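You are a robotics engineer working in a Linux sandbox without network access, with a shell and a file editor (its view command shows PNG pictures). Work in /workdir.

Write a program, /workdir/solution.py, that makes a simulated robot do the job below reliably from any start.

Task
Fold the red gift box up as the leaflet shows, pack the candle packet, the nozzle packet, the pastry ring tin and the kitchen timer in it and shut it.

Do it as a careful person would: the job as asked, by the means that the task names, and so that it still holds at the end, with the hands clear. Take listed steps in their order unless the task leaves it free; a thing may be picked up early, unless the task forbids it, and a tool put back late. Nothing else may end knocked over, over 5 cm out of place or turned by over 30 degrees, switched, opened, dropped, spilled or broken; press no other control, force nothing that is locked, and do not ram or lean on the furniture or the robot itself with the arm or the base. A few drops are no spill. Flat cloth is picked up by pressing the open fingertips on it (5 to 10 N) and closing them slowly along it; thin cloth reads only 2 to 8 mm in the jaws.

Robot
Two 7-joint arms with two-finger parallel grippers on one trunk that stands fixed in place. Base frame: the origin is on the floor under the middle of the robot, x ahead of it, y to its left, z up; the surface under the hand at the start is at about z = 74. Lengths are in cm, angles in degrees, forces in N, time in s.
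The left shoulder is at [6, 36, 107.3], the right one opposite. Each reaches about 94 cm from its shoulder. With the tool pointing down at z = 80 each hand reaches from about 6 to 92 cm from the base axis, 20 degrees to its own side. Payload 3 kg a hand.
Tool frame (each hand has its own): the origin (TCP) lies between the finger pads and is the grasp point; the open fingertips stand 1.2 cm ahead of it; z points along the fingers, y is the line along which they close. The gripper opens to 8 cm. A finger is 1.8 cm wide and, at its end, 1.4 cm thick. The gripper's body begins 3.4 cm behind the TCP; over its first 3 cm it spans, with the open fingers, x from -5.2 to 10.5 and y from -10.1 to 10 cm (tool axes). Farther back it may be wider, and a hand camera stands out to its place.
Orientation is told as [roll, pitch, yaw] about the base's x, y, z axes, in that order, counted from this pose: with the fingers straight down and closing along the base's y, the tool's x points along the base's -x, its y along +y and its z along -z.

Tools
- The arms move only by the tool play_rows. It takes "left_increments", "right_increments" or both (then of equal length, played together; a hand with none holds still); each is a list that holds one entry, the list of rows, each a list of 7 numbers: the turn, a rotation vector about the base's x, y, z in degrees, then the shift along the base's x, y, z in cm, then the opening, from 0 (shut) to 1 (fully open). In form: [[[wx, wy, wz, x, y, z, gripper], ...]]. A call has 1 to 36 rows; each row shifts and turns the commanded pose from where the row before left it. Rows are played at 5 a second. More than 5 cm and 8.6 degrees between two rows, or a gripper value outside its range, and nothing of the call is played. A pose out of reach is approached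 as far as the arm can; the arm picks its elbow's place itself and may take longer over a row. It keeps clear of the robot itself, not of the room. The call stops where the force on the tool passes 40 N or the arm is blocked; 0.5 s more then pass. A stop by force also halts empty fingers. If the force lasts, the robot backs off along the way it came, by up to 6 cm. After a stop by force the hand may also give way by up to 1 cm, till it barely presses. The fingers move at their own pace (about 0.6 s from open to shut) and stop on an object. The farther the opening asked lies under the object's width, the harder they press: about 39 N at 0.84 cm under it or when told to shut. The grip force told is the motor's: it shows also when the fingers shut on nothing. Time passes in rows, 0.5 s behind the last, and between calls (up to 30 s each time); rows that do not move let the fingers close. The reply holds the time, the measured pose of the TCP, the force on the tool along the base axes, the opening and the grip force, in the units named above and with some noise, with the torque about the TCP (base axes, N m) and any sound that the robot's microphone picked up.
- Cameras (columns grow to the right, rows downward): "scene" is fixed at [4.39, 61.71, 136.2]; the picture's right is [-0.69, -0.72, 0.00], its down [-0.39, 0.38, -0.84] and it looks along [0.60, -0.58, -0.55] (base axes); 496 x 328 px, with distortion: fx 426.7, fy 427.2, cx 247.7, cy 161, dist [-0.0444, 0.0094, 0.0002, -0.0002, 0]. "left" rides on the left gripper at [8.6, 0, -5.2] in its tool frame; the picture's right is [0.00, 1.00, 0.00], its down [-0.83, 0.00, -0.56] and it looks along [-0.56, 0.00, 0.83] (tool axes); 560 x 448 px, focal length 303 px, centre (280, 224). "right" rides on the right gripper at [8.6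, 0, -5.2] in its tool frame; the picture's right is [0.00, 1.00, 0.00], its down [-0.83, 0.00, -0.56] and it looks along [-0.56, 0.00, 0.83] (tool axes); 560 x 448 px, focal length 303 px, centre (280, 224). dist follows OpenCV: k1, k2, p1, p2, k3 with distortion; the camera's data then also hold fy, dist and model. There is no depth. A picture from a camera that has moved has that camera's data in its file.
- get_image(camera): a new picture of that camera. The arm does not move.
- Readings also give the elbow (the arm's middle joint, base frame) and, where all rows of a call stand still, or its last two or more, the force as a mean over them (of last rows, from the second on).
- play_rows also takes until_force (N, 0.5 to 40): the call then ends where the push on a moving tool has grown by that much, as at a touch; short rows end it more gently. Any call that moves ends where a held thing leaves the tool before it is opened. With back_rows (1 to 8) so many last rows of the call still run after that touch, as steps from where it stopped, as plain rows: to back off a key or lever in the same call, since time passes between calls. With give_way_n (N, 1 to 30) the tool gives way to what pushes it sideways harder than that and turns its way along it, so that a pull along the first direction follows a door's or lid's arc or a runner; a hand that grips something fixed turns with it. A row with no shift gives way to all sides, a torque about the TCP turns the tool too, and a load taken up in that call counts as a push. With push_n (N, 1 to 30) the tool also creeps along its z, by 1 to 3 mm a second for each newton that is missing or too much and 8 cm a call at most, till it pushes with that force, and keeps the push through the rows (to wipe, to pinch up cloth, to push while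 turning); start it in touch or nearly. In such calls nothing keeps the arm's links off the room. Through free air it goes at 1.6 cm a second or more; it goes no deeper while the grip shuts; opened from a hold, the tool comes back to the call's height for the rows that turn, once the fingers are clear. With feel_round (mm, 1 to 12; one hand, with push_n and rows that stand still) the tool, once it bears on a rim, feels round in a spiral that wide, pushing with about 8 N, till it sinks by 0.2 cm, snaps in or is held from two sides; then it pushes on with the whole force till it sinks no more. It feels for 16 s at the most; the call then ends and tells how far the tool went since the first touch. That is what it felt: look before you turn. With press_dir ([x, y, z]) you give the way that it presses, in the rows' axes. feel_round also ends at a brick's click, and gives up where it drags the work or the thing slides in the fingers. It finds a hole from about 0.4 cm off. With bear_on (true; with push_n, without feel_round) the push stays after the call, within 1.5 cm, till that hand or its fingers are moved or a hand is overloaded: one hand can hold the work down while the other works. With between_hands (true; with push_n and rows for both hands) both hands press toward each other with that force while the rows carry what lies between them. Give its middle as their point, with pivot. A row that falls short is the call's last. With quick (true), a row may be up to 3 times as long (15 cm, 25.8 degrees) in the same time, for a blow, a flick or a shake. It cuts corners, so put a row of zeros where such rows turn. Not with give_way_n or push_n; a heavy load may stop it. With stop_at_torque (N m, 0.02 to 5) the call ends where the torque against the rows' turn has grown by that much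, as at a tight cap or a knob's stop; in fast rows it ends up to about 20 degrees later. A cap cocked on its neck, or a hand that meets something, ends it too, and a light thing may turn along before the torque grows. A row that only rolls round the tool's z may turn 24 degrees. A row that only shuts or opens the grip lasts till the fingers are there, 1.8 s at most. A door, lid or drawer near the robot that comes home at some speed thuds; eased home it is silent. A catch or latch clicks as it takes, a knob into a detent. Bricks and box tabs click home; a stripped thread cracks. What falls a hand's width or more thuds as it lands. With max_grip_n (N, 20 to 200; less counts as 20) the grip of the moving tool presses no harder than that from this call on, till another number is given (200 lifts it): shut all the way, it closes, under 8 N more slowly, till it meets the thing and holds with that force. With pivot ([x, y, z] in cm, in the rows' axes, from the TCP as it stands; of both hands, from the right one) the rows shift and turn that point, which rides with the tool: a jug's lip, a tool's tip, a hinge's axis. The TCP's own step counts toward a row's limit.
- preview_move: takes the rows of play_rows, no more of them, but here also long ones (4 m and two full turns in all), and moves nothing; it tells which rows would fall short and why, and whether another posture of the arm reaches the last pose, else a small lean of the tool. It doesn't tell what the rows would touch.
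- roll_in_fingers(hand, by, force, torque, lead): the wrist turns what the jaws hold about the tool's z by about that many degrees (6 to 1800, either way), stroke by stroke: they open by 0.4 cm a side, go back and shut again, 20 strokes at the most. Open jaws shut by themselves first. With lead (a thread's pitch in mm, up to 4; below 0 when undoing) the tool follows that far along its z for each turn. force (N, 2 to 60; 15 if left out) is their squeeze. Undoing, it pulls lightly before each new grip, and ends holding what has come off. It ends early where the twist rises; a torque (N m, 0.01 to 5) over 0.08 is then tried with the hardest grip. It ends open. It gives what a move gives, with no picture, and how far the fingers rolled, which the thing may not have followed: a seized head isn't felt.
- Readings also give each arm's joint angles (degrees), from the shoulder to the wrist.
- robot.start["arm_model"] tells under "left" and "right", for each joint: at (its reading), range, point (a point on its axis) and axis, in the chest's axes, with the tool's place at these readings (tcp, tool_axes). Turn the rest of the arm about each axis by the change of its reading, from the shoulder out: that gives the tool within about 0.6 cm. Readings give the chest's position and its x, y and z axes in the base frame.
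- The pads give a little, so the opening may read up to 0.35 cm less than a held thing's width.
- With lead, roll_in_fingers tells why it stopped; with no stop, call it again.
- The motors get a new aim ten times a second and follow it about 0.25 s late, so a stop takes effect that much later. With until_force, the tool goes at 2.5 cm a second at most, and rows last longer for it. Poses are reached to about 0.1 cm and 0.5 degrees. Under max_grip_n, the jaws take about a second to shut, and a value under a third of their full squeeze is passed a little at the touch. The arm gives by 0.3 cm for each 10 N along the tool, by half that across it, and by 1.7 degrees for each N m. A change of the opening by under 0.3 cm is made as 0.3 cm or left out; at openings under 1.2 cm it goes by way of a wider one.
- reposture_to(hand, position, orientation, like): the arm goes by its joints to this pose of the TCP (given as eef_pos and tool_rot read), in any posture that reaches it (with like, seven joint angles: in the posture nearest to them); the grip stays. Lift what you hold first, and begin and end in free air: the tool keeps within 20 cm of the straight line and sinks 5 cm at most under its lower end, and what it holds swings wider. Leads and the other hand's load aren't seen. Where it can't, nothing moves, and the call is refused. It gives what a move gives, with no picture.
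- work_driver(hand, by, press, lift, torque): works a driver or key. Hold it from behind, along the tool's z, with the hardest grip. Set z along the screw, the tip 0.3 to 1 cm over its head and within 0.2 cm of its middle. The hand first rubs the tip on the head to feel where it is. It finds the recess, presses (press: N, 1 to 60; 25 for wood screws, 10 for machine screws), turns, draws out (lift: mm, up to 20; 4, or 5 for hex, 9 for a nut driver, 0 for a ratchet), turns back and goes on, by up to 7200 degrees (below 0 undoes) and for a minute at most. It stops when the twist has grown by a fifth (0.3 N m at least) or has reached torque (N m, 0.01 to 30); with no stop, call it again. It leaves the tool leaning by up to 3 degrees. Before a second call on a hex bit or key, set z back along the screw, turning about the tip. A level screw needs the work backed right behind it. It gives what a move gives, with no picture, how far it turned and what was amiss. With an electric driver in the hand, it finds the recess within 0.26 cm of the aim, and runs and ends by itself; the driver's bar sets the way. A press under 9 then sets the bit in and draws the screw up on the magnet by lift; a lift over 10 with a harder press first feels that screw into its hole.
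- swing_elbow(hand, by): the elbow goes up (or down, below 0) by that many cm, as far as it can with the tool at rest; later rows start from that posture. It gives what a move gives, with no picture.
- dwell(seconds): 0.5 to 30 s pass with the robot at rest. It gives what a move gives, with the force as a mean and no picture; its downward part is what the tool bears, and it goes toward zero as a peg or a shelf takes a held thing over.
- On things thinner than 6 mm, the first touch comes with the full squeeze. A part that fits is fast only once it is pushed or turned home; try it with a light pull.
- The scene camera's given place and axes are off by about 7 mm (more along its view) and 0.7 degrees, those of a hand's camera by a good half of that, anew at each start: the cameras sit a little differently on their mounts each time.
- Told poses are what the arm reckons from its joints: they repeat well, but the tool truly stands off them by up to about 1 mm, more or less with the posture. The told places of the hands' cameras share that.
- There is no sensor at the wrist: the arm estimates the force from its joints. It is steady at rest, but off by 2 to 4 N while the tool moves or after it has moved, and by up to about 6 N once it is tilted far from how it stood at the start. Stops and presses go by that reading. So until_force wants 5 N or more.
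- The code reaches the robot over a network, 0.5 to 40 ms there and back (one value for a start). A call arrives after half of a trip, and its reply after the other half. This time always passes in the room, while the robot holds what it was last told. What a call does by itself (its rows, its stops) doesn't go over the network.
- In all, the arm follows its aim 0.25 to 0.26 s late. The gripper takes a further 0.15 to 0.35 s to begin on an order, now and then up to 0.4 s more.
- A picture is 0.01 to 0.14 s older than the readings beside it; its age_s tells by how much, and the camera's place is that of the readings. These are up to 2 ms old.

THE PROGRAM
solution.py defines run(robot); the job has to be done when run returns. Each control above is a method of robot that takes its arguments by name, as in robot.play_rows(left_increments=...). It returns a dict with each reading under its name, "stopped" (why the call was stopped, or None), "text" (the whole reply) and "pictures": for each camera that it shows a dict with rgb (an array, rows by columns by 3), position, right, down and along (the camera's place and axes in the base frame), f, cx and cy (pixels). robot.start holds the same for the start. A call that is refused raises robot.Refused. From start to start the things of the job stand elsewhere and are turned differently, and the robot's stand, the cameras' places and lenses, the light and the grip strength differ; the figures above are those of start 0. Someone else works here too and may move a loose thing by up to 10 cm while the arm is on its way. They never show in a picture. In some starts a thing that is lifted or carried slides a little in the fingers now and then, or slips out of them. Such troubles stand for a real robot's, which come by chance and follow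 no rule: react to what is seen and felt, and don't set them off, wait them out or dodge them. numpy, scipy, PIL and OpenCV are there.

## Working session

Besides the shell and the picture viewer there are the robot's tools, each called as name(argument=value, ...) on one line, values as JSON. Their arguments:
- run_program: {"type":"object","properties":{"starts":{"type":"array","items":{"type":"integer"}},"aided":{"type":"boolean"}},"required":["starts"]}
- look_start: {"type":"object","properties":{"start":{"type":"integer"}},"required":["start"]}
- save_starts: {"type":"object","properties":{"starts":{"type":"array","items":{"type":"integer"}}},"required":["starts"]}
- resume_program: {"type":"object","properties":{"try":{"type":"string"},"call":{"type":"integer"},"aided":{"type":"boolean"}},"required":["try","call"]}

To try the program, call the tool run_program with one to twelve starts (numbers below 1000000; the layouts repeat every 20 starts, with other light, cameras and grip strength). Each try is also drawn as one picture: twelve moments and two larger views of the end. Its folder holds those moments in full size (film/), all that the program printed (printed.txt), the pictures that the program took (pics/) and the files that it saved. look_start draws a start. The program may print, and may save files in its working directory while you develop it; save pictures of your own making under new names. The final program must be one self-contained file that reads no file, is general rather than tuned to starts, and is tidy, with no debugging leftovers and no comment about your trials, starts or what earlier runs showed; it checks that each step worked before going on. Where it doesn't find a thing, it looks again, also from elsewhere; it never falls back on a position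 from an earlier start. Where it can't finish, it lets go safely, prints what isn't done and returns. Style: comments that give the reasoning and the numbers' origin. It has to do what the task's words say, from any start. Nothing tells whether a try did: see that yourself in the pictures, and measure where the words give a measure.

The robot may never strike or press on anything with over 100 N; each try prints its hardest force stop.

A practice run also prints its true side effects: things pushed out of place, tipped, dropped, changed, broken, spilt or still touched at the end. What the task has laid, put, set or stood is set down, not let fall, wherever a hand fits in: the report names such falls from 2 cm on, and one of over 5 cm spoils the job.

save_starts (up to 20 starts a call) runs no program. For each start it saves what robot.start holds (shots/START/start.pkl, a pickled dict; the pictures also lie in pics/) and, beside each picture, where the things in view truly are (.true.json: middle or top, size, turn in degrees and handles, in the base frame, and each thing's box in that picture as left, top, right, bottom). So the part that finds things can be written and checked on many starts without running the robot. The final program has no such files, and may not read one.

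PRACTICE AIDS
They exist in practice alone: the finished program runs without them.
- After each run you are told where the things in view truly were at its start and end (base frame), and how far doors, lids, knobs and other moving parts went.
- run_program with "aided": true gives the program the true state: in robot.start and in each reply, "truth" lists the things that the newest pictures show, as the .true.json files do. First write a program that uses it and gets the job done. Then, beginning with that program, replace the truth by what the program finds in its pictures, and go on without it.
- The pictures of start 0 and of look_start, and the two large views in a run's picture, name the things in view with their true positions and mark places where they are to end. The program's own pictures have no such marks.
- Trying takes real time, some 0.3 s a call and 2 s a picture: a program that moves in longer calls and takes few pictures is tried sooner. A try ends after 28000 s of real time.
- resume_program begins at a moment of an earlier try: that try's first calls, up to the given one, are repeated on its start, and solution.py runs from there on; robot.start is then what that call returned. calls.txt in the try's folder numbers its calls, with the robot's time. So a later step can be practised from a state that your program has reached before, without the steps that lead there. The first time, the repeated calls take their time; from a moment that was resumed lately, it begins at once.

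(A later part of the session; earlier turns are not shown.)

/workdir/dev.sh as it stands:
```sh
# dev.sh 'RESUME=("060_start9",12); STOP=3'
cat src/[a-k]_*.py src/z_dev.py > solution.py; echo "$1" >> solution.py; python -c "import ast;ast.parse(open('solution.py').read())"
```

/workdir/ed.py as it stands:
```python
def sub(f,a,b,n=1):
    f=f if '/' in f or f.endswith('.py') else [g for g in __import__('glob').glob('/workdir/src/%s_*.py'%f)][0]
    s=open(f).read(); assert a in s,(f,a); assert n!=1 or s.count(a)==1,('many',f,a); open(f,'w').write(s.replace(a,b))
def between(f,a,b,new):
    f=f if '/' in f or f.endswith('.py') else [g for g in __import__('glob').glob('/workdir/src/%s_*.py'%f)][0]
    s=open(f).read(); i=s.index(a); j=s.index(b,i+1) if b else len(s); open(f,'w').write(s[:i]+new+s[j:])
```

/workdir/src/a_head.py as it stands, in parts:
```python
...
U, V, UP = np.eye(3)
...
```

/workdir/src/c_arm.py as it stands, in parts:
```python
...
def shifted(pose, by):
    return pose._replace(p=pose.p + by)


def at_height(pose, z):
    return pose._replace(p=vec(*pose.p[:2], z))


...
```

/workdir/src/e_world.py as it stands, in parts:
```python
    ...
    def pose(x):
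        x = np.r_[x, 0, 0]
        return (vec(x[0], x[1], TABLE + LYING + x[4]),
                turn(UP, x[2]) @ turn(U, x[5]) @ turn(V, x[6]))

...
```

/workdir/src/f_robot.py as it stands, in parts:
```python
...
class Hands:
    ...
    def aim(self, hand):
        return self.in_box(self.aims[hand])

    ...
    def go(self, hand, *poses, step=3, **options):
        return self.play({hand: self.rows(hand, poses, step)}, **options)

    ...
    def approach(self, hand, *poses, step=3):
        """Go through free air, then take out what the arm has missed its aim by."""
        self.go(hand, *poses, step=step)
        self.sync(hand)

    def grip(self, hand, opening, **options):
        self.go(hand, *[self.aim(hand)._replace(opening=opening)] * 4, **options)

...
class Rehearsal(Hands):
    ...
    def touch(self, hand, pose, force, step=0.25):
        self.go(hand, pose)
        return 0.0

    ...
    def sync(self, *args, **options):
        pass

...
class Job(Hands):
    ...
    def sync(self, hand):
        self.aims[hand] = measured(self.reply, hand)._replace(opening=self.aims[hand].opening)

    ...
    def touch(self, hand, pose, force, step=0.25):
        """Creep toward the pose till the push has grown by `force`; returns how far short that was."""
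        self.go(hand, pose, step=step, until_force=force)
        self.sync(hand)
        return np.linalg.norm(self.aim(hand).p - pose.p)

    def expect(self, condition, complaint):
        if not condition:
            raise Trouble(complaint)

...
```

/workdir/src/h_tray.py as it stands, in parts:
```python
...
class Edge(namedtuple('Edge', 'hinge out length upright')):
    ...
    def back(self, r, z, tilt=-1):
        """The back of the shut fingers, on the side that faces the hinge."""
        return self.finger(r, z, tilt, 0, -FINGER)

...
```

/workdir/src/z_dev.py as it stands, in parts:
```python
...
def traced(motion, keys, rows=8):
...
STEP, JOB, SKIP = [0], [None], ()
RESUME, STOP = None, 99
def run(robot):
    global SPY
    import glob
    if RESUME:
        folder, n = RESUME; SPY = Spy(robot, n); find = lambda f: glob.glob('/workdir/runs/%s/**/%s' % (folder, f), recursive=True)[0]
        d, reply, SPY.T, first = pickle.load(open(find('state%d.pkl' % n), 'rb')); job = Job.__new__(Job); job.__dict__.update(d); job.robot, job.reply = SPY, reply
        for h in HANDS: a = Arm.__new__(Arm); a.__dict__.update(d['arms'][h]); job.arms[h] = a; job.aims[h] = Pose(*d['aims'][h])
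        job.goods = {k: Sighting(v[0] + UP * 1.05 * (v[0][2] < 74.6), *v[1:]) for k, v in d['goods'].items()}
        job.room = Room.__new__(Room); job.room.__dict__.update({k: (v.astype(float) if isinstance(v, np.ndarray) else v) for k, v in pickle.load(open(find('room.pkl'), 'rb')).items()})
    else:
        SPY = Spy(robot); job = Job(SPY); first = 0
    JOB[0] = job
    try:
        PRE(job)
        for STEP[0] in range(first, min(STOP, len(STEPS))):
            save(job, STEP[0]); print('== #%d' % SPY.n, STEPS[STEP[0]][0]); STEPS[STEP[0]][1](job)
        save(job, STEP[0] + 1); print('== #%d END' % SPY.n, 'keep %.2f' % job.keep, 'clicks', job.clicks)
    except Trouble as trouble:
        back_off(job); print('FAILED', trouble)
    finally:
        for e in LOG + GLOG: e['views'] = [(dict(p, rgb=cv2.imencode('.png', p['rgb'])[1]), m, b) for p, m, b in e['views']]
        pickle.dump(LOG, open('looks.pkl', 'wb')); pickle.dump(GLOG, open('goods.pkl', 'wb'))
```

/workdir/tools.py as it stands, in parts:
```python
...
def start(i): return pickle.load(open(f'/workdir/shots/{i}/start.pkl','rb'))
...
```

```bash
cd /workdir && python - <<'E'
from ed import *
sub('z',"    global SPY\n","    global SPY, STOP\n")
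sub('z',"    if RESUME:\n        folder, n = RESUME;","    if RESUME and robot.start['clock'] > 1:\n        STOP = RSTOP or STOP; folder, n = RESUME;")
sub('z',"RESUME, STOP = None, 99","RESUME, STOP, RSTOP = None, 99, None")
E
cat > ex/x3.py <<'E'
COUNT=3; RSTOP=4; RESUME=("072_start0",339)
lift_side=traced(lift_side,('near side','far side'),36)
lift_front=traced(lift_front,('near side','far side','front','top','inner'),36)
close_front=traced(close_front,('far side','front','top','inner'),36)
E
sh dev.sh "$(cat ex/x3.py)"; cat src/j_pack.py
```

```text
# ---------------------------------------------------------------------------------------------
# Packing
# ---------------------------------------------------------------------------------------------
# The goods lie in two lanes and two rows, with a packet and a round good in each lane and each row.
# They keep within LANE of the middle, 0.8 cm clear of where the lid's wings come down.  The fingers
# need 2 to 3 cm before and behind a good, so the back row is set down short and pushed up to the ears.
LANE, REAR, FINGER_GAP = 6.25, -7.25, 1.95
GRIP_Z = 0.9                                # above a good's underside, the fingers miss the tray's rim
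# The hand as boxes in the tool's frame: x from, x to, |y| from, |y| to, height above the fingers' end.
FINGER_BOXES = vec((-0.9, 0.9, 0, 1.4, 0), (-0.9, 0.9, 0, 2.0, 2.2), (-0.9, 0.9, 0, 2.6, 3.2))
BODY_BOXES = vec((-2.3, 2.3, 0, 10, 4.6), (-5.2, 0, 0, 1.6, 5.4), (0, 10.5, 0, 2, 6))


def berth(name, packed):
    """The u of a good's lane, the v at which it is set down and the v at which it ends."""
    good, in_back_row = GOODS[name], len(packed) < 2
    u = (LANE - good.length / 2) * (1 if is_round(name) == in_back_row else -1)
    if in_back_row:
        return u, -3.6 + good.width / 2, REAR + good.width / 2
    behind = next(other for other in packed if is_round(other) != is_round(name))
    v = REAR + GOODS[behind].width + FINGER_GAP + good.width / 2
    return u, v, v


def peer(job, spots, height, camera):
    """Pictures from a height over places in the room; the left camera looks almost straight down."""
    R = leaning(-camera, 22, camera)
    poses = [job.in_box(Pose(vec(*spot[:2], TABLE + height) - R @ CAMERA, R, 8)) for spot in spots]
    job.enter(left=at_height(poses[0], max(20, poses[0].p[2])))
    views = []
    for pose in poses:
        job.go('left', pose)
        views.append(job.view('left'))
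    return views


def look_at(job, spots, height):
    """Take pictures, and note all goods that they show whole."""
    views = perform(job, peer, options(spots=[spots], height=[height], camera=(-U, -V, V, U)))
    job.goods.update({name: seen for name in GOODS for seen in [find_good(views, name)] if seen and seen.miss < 0.3})
    return views


def locate(job, name):
    """Measure a good from near by; where it is not at its last place, look over the table first."""
    middle = box_frame(job.box)[1]
    last = job.goods[name].p if name in job.goods else middle + 38 * V
    for spot in (None, last - 6 * U, middle, middle + 22 * V, middle + 45 * V - 8 * U, middle + 25 * V + 15 * U):
        with suppress(Trouble):
            if spot is not None:
                seen = find_good(look_at(job, [spot], 42), name)
                job.expect(seen, f'the {name} is not there')
                last = seen.p
            # From straighter above and from the front, the walls hide nothing of a good in the box.
            for _ in range(2):
                views = look_at(job, [last - 2 * V, last + 8 * V], 26)
                seen = find_good(views, name, may_tilt=True)
                job.expect(seen, f'the {name} is not there')
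                if seen.miss < 0.4 and np.linalg.norm((seen.p - last)[:2]) < 4:
                    job.goods[name] = seen
                    return views
                last = seen.p
    raise Trouble(f'the {name} is not to be found')


def obstacles(job, name):
    """Points on the box, the other goods and the floor round a good."""
    points = [RIMS[panel][0] @ R.T + t for panel, (R, t) in panel_frames(job.box).items() if panel != 'base']
    for other in job.goods.keys() - {name}:
        top = np.split(corners(other, *job.goods[other][:2]), 2)[0]
        rim = np.vstack(np.linspace(top, np.roll(top, 1, 0), 2 if is_round(other) else 12))
        points += list(np.linspace(rim, job.goods[other].p + THICK / 2 * UP, 5))
    around = np.mgrid[-12:13, -12:13].reshape(2, -1).T + job.goods[name].p[:2]
    return np.vstack(points + [np.c_[around, np.full(len(around), TABLE + FLOOR)]])


def hand_room(pose, points):
    """Least distance of the points from the fingers and from the body, on their way in as well."""
    x, y, z = ((points - pose.p) @ pose.R).T[..., None]
    boxes = np.vstack([FINGER_BOXES + vec(0, 0, 0.5, 0.5, 0) * pose.opening, BODY_BOXES]).T
    outside = np.maximum([np.maximum(boxes[0] - x, x - boxes[1]), np.maximum(boxes[2] - abs(y), abs(y) - boxes[3]),
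                          boxes[4] - (TIP - z)], 0)
    return [part.min() for part in np.split(np.linalg.norm(outside, axis=0), [len(FINGER_BOXES)], axis=1)]


def grips(job, name):
    """Ways to take a good, the best first, as (pose, width, whether it can go to its berth that way)."""
    good, (p, R, _) = GOODS[name], job.goods[name]
    normal = R[:, 2] * np.sign(R[2, 2])
    spins = range(0, 180, 15) if is_round(name) else (0, 90)
    jaws = [(R @ turn(UP, spin) @ V, good.length if spin else good.width) for spin in spins] + [(normal, THICK)]
    lowest = TABLE + FLOOR + GRIP_Z
    points, choices = obstacles(job, name), []
    for (y, width), up, way, slack in product(jaws, (normal, UP), (1, -1), (2, 0.7)):
        z = (up @ y) * y - up
        if z[2] < -cos(50):
            z = unit(z)
            pose = tool(p + z * min(0.8, (lowest - p[2]) / z[2]), np.c_[np.cross(way * y, z), way * y, z],
                        min(width + slack, 8))
            direct = width == good.width and -z @ normal > cos(10)
            # Chance breaks ties, so that a grip which has failed is not repeated for ever.
            fingers, body = hand_room(pose, points)
            merit = (min(fingers, body, 0.7) + 0.3 * direct + slack / 20 - pose.R[0, 0] / 20 - z[2] / 2
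                     + job.random.uniform(0, 0.08))
            if body > 0.2:
                choices.append((merit, (job.in_box(pose), width, direct)))
    return [grip for _, grip in sorted(choices, key=lambda choice: -choice[0])[:8]]


def free_spot(job, name):
    """A place before the box (u, v) to lay a good down flat and take it anew."""
    def room(spot):
        place = job.in_room(Pose(vec(*spot, 1), DOWN, 0)).p
        others = [np.linalg.norm(place - seen.p) - 3 for other, seen in job.goods.items() if other != name]
        return min(job.room.distance(place[None])[0], place[0] - job.room.edge, spot[1] - WALL_V, *others)

    return max(product(range(-4, 13, 2), range(13, 24, 2)), key=room)


def carry(job, name, grip, place, spot, camera):
    """Take a good and set it down: at its place in the box, or else at a free spot on the table."""
    pose, width, direct = grip
    seen = job.in_box(Pose(*job.goods[name][:2], 0))
    R = axes(-UP, camera * U)
    if not direct:
        # The hand leans so as to bring the good nearer to level; it drops flat from there.
        normal = pose.R.T @ seen.R[:, 2]
        R = R @ turn(V, np.clip(wrap(heading((-normal[2], normal[0])), 180), -28, 35))
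    held = (corners(name, *seen[:2]) - pose.p) @ pose.R @ R.T
    floor = FLOOR if direct else 0
    down = Pose(vec(*(place if direct else spot), floor - held[:, 2].min()) - held.mean(0) * (1, 1, 0), R, 0)

    job.enter(left=at_height(pose, 20))
    job.go('left', shifted(pose, -7 * pose.R[:, 2]))
    job.confirm_good(name)
    job.approach('left', shifted(pose, -4.5 * pose.R[:, 2]))
    job.expect(job.touch('left', pose, 8) < 0.5, f'the fingers do not get round the {name}')
    job.pinch('left', (width - 0.6, width + 0.3), 20)
    # It stays as low as the other goods allow, and rises only to cross the wall.
    way = [shifted(pose._replace(opening=0), 3 * UP)]
    distance = np.linalg.norm(pose.p[:2])
    if distance > 16:                       # the front wall's corner, a good and a finger make 16 cm
        way.append(down._replace(p=way[0].p * (16 / distance, 16 / distance, 1)))
    if direct or distance < 16:
        over_wall = max(down.p[2] - floor + WALL + 1.4, way[0].p[2])
        way += [at_height(way[-1], over_wall), at_height(down, over_wall)]
    job.approach('left', *way, at_height(down, way[-1].p[2]), step=2.5)
    job.expect(job.touch('left', shifted(down, 1.2 * UP), 8, step=0.5) < 0.4, f'the {name} has come down on something')
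    job.touch('left', shifted(down, -0.5 * UP), 6)
    job.grip('left', job.width('left') + 0.7)
    job.rise('left', 16)
    return job.in_room(shifted(down, held.mean(0))).p, direct


def push_back(job, name, start, end, camera):
    """The fingers spread between the front wall and a good of the back row, and so push it up to its place.

    A plain push would drag the light box along.
    """
    def spread(v, z, slack=0.0):
        # The inner wall's face is at v = 7.33, and at its top the finger is 2.6 cm thick.
        rear, front = v + GOODS[name].width / 2 + FINGER + slack, 7.33 - 2.6 - slack / 2
        return tool((start[0], (rear + front) / 2, z), axes(-UP, camera * U), max(front - rear, 0))

    job.enter(left=spread(start[1], 19, 0.6))
    job.approach('left', spread(start[1], 4, 0.6))
    job.expect(job.touch('left', spread(start[1], 1.2, 0.6), 8) < 0.5, f'there is no room before the {name}')
    job.go('left', *[spread(end, 1.2)] * 5, *[spread(end, 1.2, 0.6)] * 4, spread(end, 6, 0.6), step=0.4)
    job.rise('left', 16)
    return job.in_room(Pose(vec(start[0], end, LYING), DOWN, 0)).p


def pack(job, name, packed):
    """Bring a good to its berth and see that it lies there; returns False after a mishap."""
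    u, v, end = berth(name, packed)
    set_down = False
    for _ in range(6):
        views = locate(job, name)
        if set_down:
            job.follow(views)
        seen = job.goods[name]
        (at_u, at_v, z), R, _ = job.in_box(Pose(seen.p, seen.R, 0))
        askew = 0 if is_round(name) else abs(wrap(heading(R[:, 0]), 180))
        in_lane = (set_down and z < LYING + 0.5 and abs(R[2, 2]) > cos(10) and abs(at_u - u) < 0.45
                   and askew < 8 and end - 0.6 < at_v < v + 0.8)
        if in_lane and at_v < end + (0.35 if end < v else 0.8):
            return True
        try:
            if in_lane:
                place = perform(job, push_back, options(name=[name], start=[(at_u, at_v)], end=[end], camera=(-1, 1)))
            else:
                place, set_down = perform(job, carry, options(name=[name], grip=grips(job, name), place=[(u, v)],
                                                              spot=[free_spot(job, name)], camera=(-1, 1)))
            job.goods[name] = seen._replace(p=place)
        except Trouble as trouble:
            print(f'packing the {name}: {trouble}')
            recover(job, name)
            return False
    return False


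def recover(job, name):
    """Set down what the hand still holds, and look where the good and the box have got to."""
    job.sync('left')
    pose = job.aim('left')
    if pose.opening == 0:
        job.goods[name] = job.goods[name]._replace(p=job.aims['left'].p)
        if job.width('left') > THICK - 0.5:
            with suppress(Trouble):
                job.touch('left', at_height(pose, GRIP_Z + TIP - 0.5), 6)
    back_off(job)
    inspect(job)
    look_at(job, [job.goods[name].p - 6 * U], 42)


def pack_goods(job):
    """The box is slid to where it can be shut while it is still empty."""
    def ease(name):
        # Near goods come first, and those whose way to the box leads over no other one.
        start = job.goods[name].p
        way = np.linspace(start, box_frame(job.box)[1], 30)[:, :2]
        gaps = [np.linalg.norm(way - job.goods[other].p[:2], axis=1).min() for other in waiting if other != name]
        distance = np.linalg.norm(way[-1] - way[0])
        return min(gaps + [7]) - distance / 8 + (50 if distance < 14 else -2 * mishaps[name])

    make_room(job, shut_lid, options(lean=(10, 16, 22)))
    for name in GOODS.keys() - job.goods.keys():
        locate(job, name)
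    job.room.mind(3)
    packed, waiting, mishaps = [], list(GOODS), dict.fromkeys(GOODS, 0)
    while waiting:
        # The second good of a row is of the other shape than the first.
        name = max((name for name in waiting if len(packed) % 2 == 0 or is_round(name) != is_round(packed[-1])), key=ease)
        if pack(job, name, packed):
            packed.append(name)
            waiting.remove(name)
        else:
            mishaps[name] += 1
            job.expect(mishaps[name] < 8, f'could not pack the {name}')
    middle = box_frame(job.box)[1]
    look_at(job, [middle - 5 * V, middle + 5 * V], 30)
    for name, seen in job.goods.items():
        reach = np.abs(corners(name, *job.in_box(Pose(seen.p, seen.R, 0))[:2])).max(0)
        job.expect(np.all(reach < (SIDE_U, WALL_V, WALL)), f'the {name} does not lie in the box')
    job.room.mind(0)
    inspect(job)
```

resume_program(try="072_start0", call=339, aided=true)

```text
start 0: the program ran to its end; ended at 723 s after 106 calls; force stops 1, the hardest at 40 N; side effects: none; picture: runs/073_start0/film.png
truly, at the start (base frame, cm): red gift box middle [69.5, -14.2, 74.1], turned 180.0 degrees; candle packet middle [67.6, 27.9, 75.4], turned -132.0 degrees; red gift box inside top [69.5, -14.3, 74.3], turned 180.0 degrees; nozzle packet middle [53.0, 22.6, 75.4], turned -127.0 degrees; pastry ring tin middle [61.6, 32.9, 75.4], turned 140.0 degrees; kitchen timer middle [58.9, 17.6, 75.4], turned 140.0 degrees; red gift box right side middle [59.4, -14.1, 74.1], turned to -0.0 degrees (shut 90.0, open 0.0); red gift box front wall middle [69.5, -3.5, 74.1], turned to -0.0 degrees (shut 90.0, open 0.0); red gift box left side middle [79.6, -14.2, 74.1], turned to -0.0 degrees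 (shut 90.0, open 0.0); red gift box wall top middle [69.5, -0.7, 74.1], turned to -0.0 degrees (shut 90.0, open 0.0); red gift box back wall middle [69.5, -24.8, 74.1], turned to -0.0 degrees (shut 90.0, open 0.0); red gift box right front ear middle [59.4, -3.4, 74.1], turned to -0.0 degrees (shut 90.0, open 0.0); red gift box right back ear middle [59.4, -24.7, 74.1], turned to 0.0 degrees (shut 90.0, open 0.0); red gift box inner wall middle [69.5, 2.0, 74.1], turned to 0.0 degrees (shut 90.0, open 0.0); red gift box left front ear middle [79.6, -3.4, 74.1], turned to -0.0 degrees (shut 90.0, open 0.0); white goods tray middle [60.2, 25.0, 74.6], turned 140.0 degrees
truly, at the end (base frame, cm): red gift box middle [61.3, -16.7, 74.1], turned -167.0 degrees; candle packet middle [67.6, 27.9, 75.4], turned -132.0 degrees; red gift box inside top [61.3, -16.8, 74.3], turned -167.0 degrees; nozzle packet middle [53.0, 22.6, 75.4], turned -127.0 degrees; pastry ring tin middle [61.6, 32.9, 75.4], turned 140.0 degrees; kitchen timer middle [58.9, 17.6, 75.4], turned 140.0 degrees; red gift box wall top middle [59.5, -9.0, 79.1], turned to 85.6 degrees (shut 90.0, open 0.0); red gift box front wall middle [59.4, -8.7, 76.6], turned to 89.4 degrees (shut 90.0, open 0.0); red gift box inner wall middle [59.6, -9.4, 76.7], turned to 93.6 degrees (shut 90.0, open 0.0); red gift box right front ear middle [54.9, -10.1, 76.7], turned to 89.6 degrees (shut 90.0, open 0.0); red gift box left front ear middle [64.2, -8.0, 76.7], turned to 89.6 degrees (shut 90.0, open 0.0); red gift box lid flap middle [68.0, -46.3, 74.7], turned to 0.1 degrees (shut 90.0, open 0.0); red gift box lid middle [65.9, -36.9, 74.5], turned to -1.1 degrees (shut 90.0, open 0.0); red gift box right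 lid wing middle [57.1, -39.2, 74.5], turned to 0.1 degrees (shut 90.0, open 0.0); red gift box left lid wing middle [74.8, -35.2, 74.5], turned to 0.1 degrees (shut 90.0, open 0.0); red gift box right side middle [53.8, -18.4, 76.6], turned to 89.0 degrees (shut 90.0, open 0.0)
truly, parts that move: red gift box right side turns from 90 (shut) to 0 (open) degrees: -0 at the start, -0 to 148.3 on the way, 89 at the end; red gift box front wall turns from 90 (shut) to 0 (open) degrees: -0 at the start, -0 to 91.5 on the way, 89.4 at the end; red gift box left side turns from 90 (shut) to 0 (open) degrees: -0 at the start, -0 to 147.5 on the way, 88.5 at the end; red gift box wall top turns from 90 (shut) to 0 (open) degrees: -0 at the start, -0.3 to 97.4 on the way, 85.6 at the end; red gift box back wall turns from 90 (shut) to 0 (open) degrees: -0 at the start, -0.3 to 9.4 on the way, 2.3 at the end; red gift box right front ear turns from 90 (shut) to 0 (open) degrees: -0 at the start, -27.8 to 140.2 on the way, 89.6 at the end; red gift box right back ear turns from 90 (shut) to 0 (open) degrees: 0 at the start, -27.8 to 149.5 on the way, 86.2 at the end; red gift box inner wall turns from 90 (shut) to 0 (open) degrees: 0 at the start, -0.3 to 108.5 on the way, 93.6 at the end
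lift_front broken off: stopped in row 12 (right hand): the force on the tool passed its limit at 40 N (the readings are from after the stop); the comm
close_front broken off: stopped in row 2 (left hand): the held thing left the tool; the commanded pose is now the measured one
== #445 END keep 0.56 clicks 2
```

```bash
cd /workdir && cut -c1-170 runs/073_start0/log.txt | head -60
```

```text
== #339 fold and lock the front wall
#339 t0 lift_front  score 4.0 [ 60.3 -15.   14. ] bite=0.5 lean=20 camera=-1 
    #347 NS=87 FS=86 fr=51 to=54 in=61 [60.4 -15.0 14.0]  R(-0.06 -2.51 7.14|-1 -0 2)
    #348 NS=87 FS=86 fr=51 to=54 in=61 [60.4 -15.0 14.0]  R(-0.14 -2.48 2.36|-0 1 3)
    #349 NS=87 FS=84 fr=50 to=53 in=60 [60.4 -15.0 14.0]  R(-0.05 -2.60 1.13|0 1 1)
    #350 NS=87 FS=84 fr=50 to=52 in=60 [60.4 -15.0 14.0]  R(-0.02 -2.64 1.09|1 0 22)
    #351 NS=87 FS=84 fr=50 to=52 in=60 [60.4 -15.0 14.0] L(-0.18 20.64 1.00|-2 -0 -2) R(-0.04 -2.64 1.09|0 0 22)
    #352 NS=87 FS=84 fr=50 to=56 in=57 [60.4 -15.0 14.0] L(-0.16 20.47 0.08|-3 1 -2) R(-0.05 -2.64 1.09|1 0 21)
    #353 NS=87 FS=84 fr=49 to=55 in=57 [60.4 -15.0 14.0] L(-0.08 20.58 0.11|-3 0 0) R(-0.05 -2.64 1.09|-0 -0 22)
    #354 NS=87 FS=84 fr=51 to=58 in=55 [60.4 -15.0 14.0] L(-0.06 19.69 0.36|-3 1 -0) R(-0.06 -2.65 1.09|1 0 22)
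    #355 NS=86 FS=85 fr=50 to=59 in=54 [60.4 -15.0 14.0] L(-0.11 19.77 0.36|-5 3 4) R(-0.11 -2.65 1.09|0 -0 21)
    #356 NS=86 FS=85 fr=47 to=56 in=56 [60.4 -15.0 14.0] L(-0.16 19.81 0.18|-3 1 -3) R(-0.10 -2.65 1.09|0 0 21)
    #357 NS=86 FS=85 fr=53 to=57 in=57 [60.4 -15.0 14.0] L(-0.05 19.24 0.45|-5 3 3) R(-0.11 -2.65 1.09|-0 0 22)
    #358 NS=86 FS=85 fr=50 to=54 in=56 [60.4 -15.0 14.0] L(-0.11 16.16 6.04|-2 1 -3) R(-0.09 -2.65 1.09|0 1 21)
    #359 NS=86 FS=85 fr=50 to=54 in=56 [60.4 -15.0 14.0] L(-0.11 16.17 6.04|-2 0 -3) R(-0.09 -2.65 1.09|-0 1 20)
    #360 NS=86 FS=85 fr=50 to=54 in=56 [60.4 -15.0 14.0] L(-0.07 21.21 2.05|-1 -0 -3) R(-0.09 -2.65 1.09|0 0 21)
    #361 NS=86 FS=85 fr=50 to=54 in=56 [60.4 -15.0 14.0] L(-0.07 21.15 4.10|-2 -1 -2) R(-0.09 -2.65 1.09|-0 1 21)
    #362 NS=86 FS=85 fr=84 to=55 in=56 [60.4 -15.0 14.0] L(-0.11 15.02 0.57|-1 1 4) R(-0.08 -2.65 1.09|1 1 21)
    #363 NS=86 FS=85 fr=91 to=56 in=56 [60.4 -15.1 14.0] L(-0.00 14.44 0.47|-4 13 8) R(-0.08 -2.61 1.08|-2 0 23)
    #364 NS=87 FS=84 fr=69 to=48 in=56 [61.1 -16.7 14.0] L(-0.26 14.21 5.39|-1 1 -2) R(-0.17 -2.17 1.78|-0 2 2)
   #364 stopped in row 12 (right hand): the force on the tool passed its limit at 40 N (the readings are from after the stop); the commanded pose is now the measured on
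lift_front broken off: stopped in row 12 (right hand): the force on the tool passed its limit at 40 N (the readings are from after the stop); the commanded pose is now th
  #376 inspect q0.94 err [-0.07  0.08  0.31] fr=53.6/51.6 to=56.5/47.9 in=89.7/55.5 NFE=90.1/84.8 FFE=90.0/82.9 NBE=90.1/86.4
#376 t626 close_front  score 4.0 [ 61.  -16.6  13.3] lean=20 camera=-1 
    #384  fr=52 to=48 in=56 [61.1 -16.7 13.0]  R(0.10 -16.03 1.43|-1 1 1)
    #385  fr=52 to=48 in=56 [61.1 -16.7 13.0]  R(0.05 -16.11 0.65|-0 1 2)
    #386  fr=52 to=48 in=56 [61.2 -16.7 13.0]  R(-0.06 -16.05 0.57|-4 2 26)
    #387  fr=52 to=48 in=56 [61.2 -16.7 13.0] L(-5.36 8.68 4.21|-2 1 -2) R(-0.05 -16.05 0.57|-3 2 25)
    #388  fr=82 to=48 in=56 [61.2 -16.7 13.0] L(-5.08 4.73 5.53|-1 4 -0) R(-0.05 -16.05 0.57|-4 2 26)
    #389  fr=84 to=50 in=57 [61.2 -16.7 13.0] L(-5.16 6.62 5.00|-3 0 -2) R(-0.05 -16.05 0.57|-3 2 26)
    #390  fr=83 to=50 in=57 [61.2 -16.8 14.0] L(-4.98 6.79 4.90|-2 -1 -2) R(-0.52 -15.91 2.53|-1 -0 1)
    #391  fr=87 to=63 in=79 [61.2 -16.9 13.0] L(-4.99 6.98 2.88|-2 -0 -0) R(-0.21 -15.82 2.55|-1 0 2)
    #392  fr=88 to=70 in=81 [61.2 -16.7 13.0] L(-5.10 6.77 1.49|-3 0 1) R(-0.25 -16.02 2.55|-1 0 2)
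    #393  fr=90 to=73 in=107 [61.2 -16.8 13.0] L(-5.03 7.87 1.55|-4 -2 -0) R(-0.23 -15.93 2.55|-1 0 2)
    #394  fr=90 to=73 in=107 [61.2 -16.7 13.0] L(-5.07 7.80 1.58|-3 -1 -0) R(-0.25 -16.02 2.55|-1 1 2)
    #395  fr=90 to=74 in=106 [61.2 -16.7 13.0] L(-5.09 7.84 1.33|-5 2 11) R(-0.27 -16.00 2.57|-1 1 2)
    #396  fr=90 to=70 in=108 [61.2 -16.7 13.0] L(-5.03 7.88 1.40|-2 0 -2) R(-0.25 -16.02 2.55|-1 1 2)
    #397  fr=90 to=70 in=106 [61.1 -16.7 13.0] L(-5.09 7.76 0.79|-3 1 -1) R(-0.16 -16.05 2.55|0 -0 0)
    #398  fr=90 to=73 in=108 [61.2 -16.6 13.0] L(-5.10 7.80 1.62|-3 1 -3) R(-0.27 -16.12 2.55|0 -0 0)
   #398 stopped in row 2 (left hand): the held thing left the tool; the commanded pose is now the measured one
close_front broken off: stopped in row 2 (left hand): the held thing left the tool; the commanded pose is now the measured one
  #411 inspect q0.98 err [-0.08 -0.03  0.06] fr=86.4/89.7 to=61.1/73.6 in=90.5/105.2 NS=88.3/88.5 FS=88.2/88.5 NFE=89.9/89.6 FFE=90.0/89.6 NBE=90.1/86.2
#411 t676 close_front  score 4.0 [ 61.1 -16.6  13.1] lean=20 camera=-1 
    #419  fr=90 to=74 in=105 [61.2 -16.6 13.0]  R(-0.08 -16.20 1.52|1 1 2)
    #420  fr=90 to=74 in=105 [61.2 -16.6 13.0]  R(-0.08 -16.26 0.61|-1 -0 1)
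    #421  fr=90 to=75 in=104 [61.2 -16.6 13.0]  R(-0.08 -16.26 0.57|-4 0 24)
    #422  fr=90 to=75 in=104 [61.2 -16.6 13.0] L(-5.18 8.58 4.17|-1 -1 -3) R(-0.08 -16.26 0.56|-5 0 26)
    #423  fr=90 to=76 in=103 [61.2 -16.6 13.0] L(-5.05 4.65 5.37|-1 -0 -2) R(-0.08 -16.26 0.56|-4 1 26)
    #424  fr=90 to=78 in=101 [61.2 -16.6 13.0] L(-5.00 6.55 4.99|-1 -0 -3) R(-0.07 -16.27 0.56|-4 0 26)
    #425  fr=90 to=78 in=101 [61.2 -16.6 13.0] L(-4.93 6.55 4.95|-3 -0 -3) R(-0.27 -16.15 2.43|-2 0 0)
    #426  fr=90 to=78 in=101 [61.2 -16.7 13.0] L(-4.95 6.84 2.80|-2 0 -2) R(-0.23 -16.07 2.46|-1 0 2)
    #427  fr=90 to=78 in=101 [61.2 -16.7 13.0] L(-4.97 6.87 1.41|-2 -0 -1) R(-0.24 -16.07 2.47|-1 -0 1)
    #428  fr=90 to=78 in=103 [61.2 -16.7 13.0] L(-4.97 7.92 1.49|-3 1 1) R(-0.23 -16.07 2.47|-1 -0 1)
    #429  fr=90 to=78 in=103 [61.2 -16.6 13.0] L(-5.03 7.84 1.47|-3 -0 1) R(-0.26 -16.17 2.46|-1 -0 1)
    #430  fr=90 to=78 in=102 [61.2 -16.7 13.0] L(-4.93 7.93 1.33|-5 3 12) R(-0.25 -16.06 2.48|-1 -0 1)
    #431  fr=90 to=77 in=102 [61.3 -16.6 13.0] L(-5.01 7.88 1.38|-3 -0 -3) R(-0.35 -16.15 2.46|-0 1 1)
    #432  fr=89 to=86 in=94 [61.3 -16.7 13.0] L(-5.15 7.77 0.64|-3 -1 -0) R(-0.33 -16.05 2.46|-0 1 2)
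   #432 heard: click, click
    #433  fr=89 to=86 in=94 [61.3 -16.7 13.0] L(-5.10 7.98 1.49|-3 -1 -3) R(-0.33 -16.05 2.46|-0 1 2)
    #434  fr=89 to=86 in=94 [61.3 -16.7 13.0] L(-5.10 7.98 1.48|-3 -1 -3) R(-0.33 -16.05 2.46|-0 1 2)
```

```bash
cd /workdir && cat > /tmp/e3.py <<'E'
from ed import *
between('h',"    # Fingers that slide on the table jam","    job.go(hand, *[edge.back(r + off",'''    # Fingers that slide on the table jam and hop, so they feel for the edge 1.3 mm over it and
    # sink to 0.4 mm only there.
    job.go(hand, edge.back(beside, z + 0.13))
    off = job.touch(hand, edge.back(edge.length - 1.2, z + 0.13), 6, step=0.15) - 1.2
    job.expect(off > -0.9, 'the edge of the card is not felt')
    z += 0.04
    for _ in range(2):
        job.approach(hand, edge.back(edge.length + off + 0.15, z))
    job.go(hand, edge.back(edge.length + off - bite, z), step=0.15)
''')
between('h',"    for force in (22, 28, 34):","        if job.clicks >= 2:",'''    for force in (14, 20, 24):
        job.grip('left', 0)
        job.sync('left')
        # Jaws that bear down with 20 N as they open wipe the tabs into the mouths of their slots.
        # Then the gripper's body presses the wall's top down till they click.
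        pinched = job.aim('left')
        loose = shifted(pinched._replace(opening=1.7), -1.05 * UP)
        job.go('left', shifted(pinched, -0.95 * UP), shifted(pinched, -UP), loose, loose, loose, step=0.25)
        job.sync('left')
        job.touch('left', shifted(job.aim('left'), -1.4 * UP), force)
        job.go('left', at_height(job.aim('left'), pinched.p[2] - 0.15), step=0.5)
''')
E
PYTHONPATH=. python /tmp/e3.py && sh dev.sh "$(cat ex/x3.py)"
```

```text
(no output)
```

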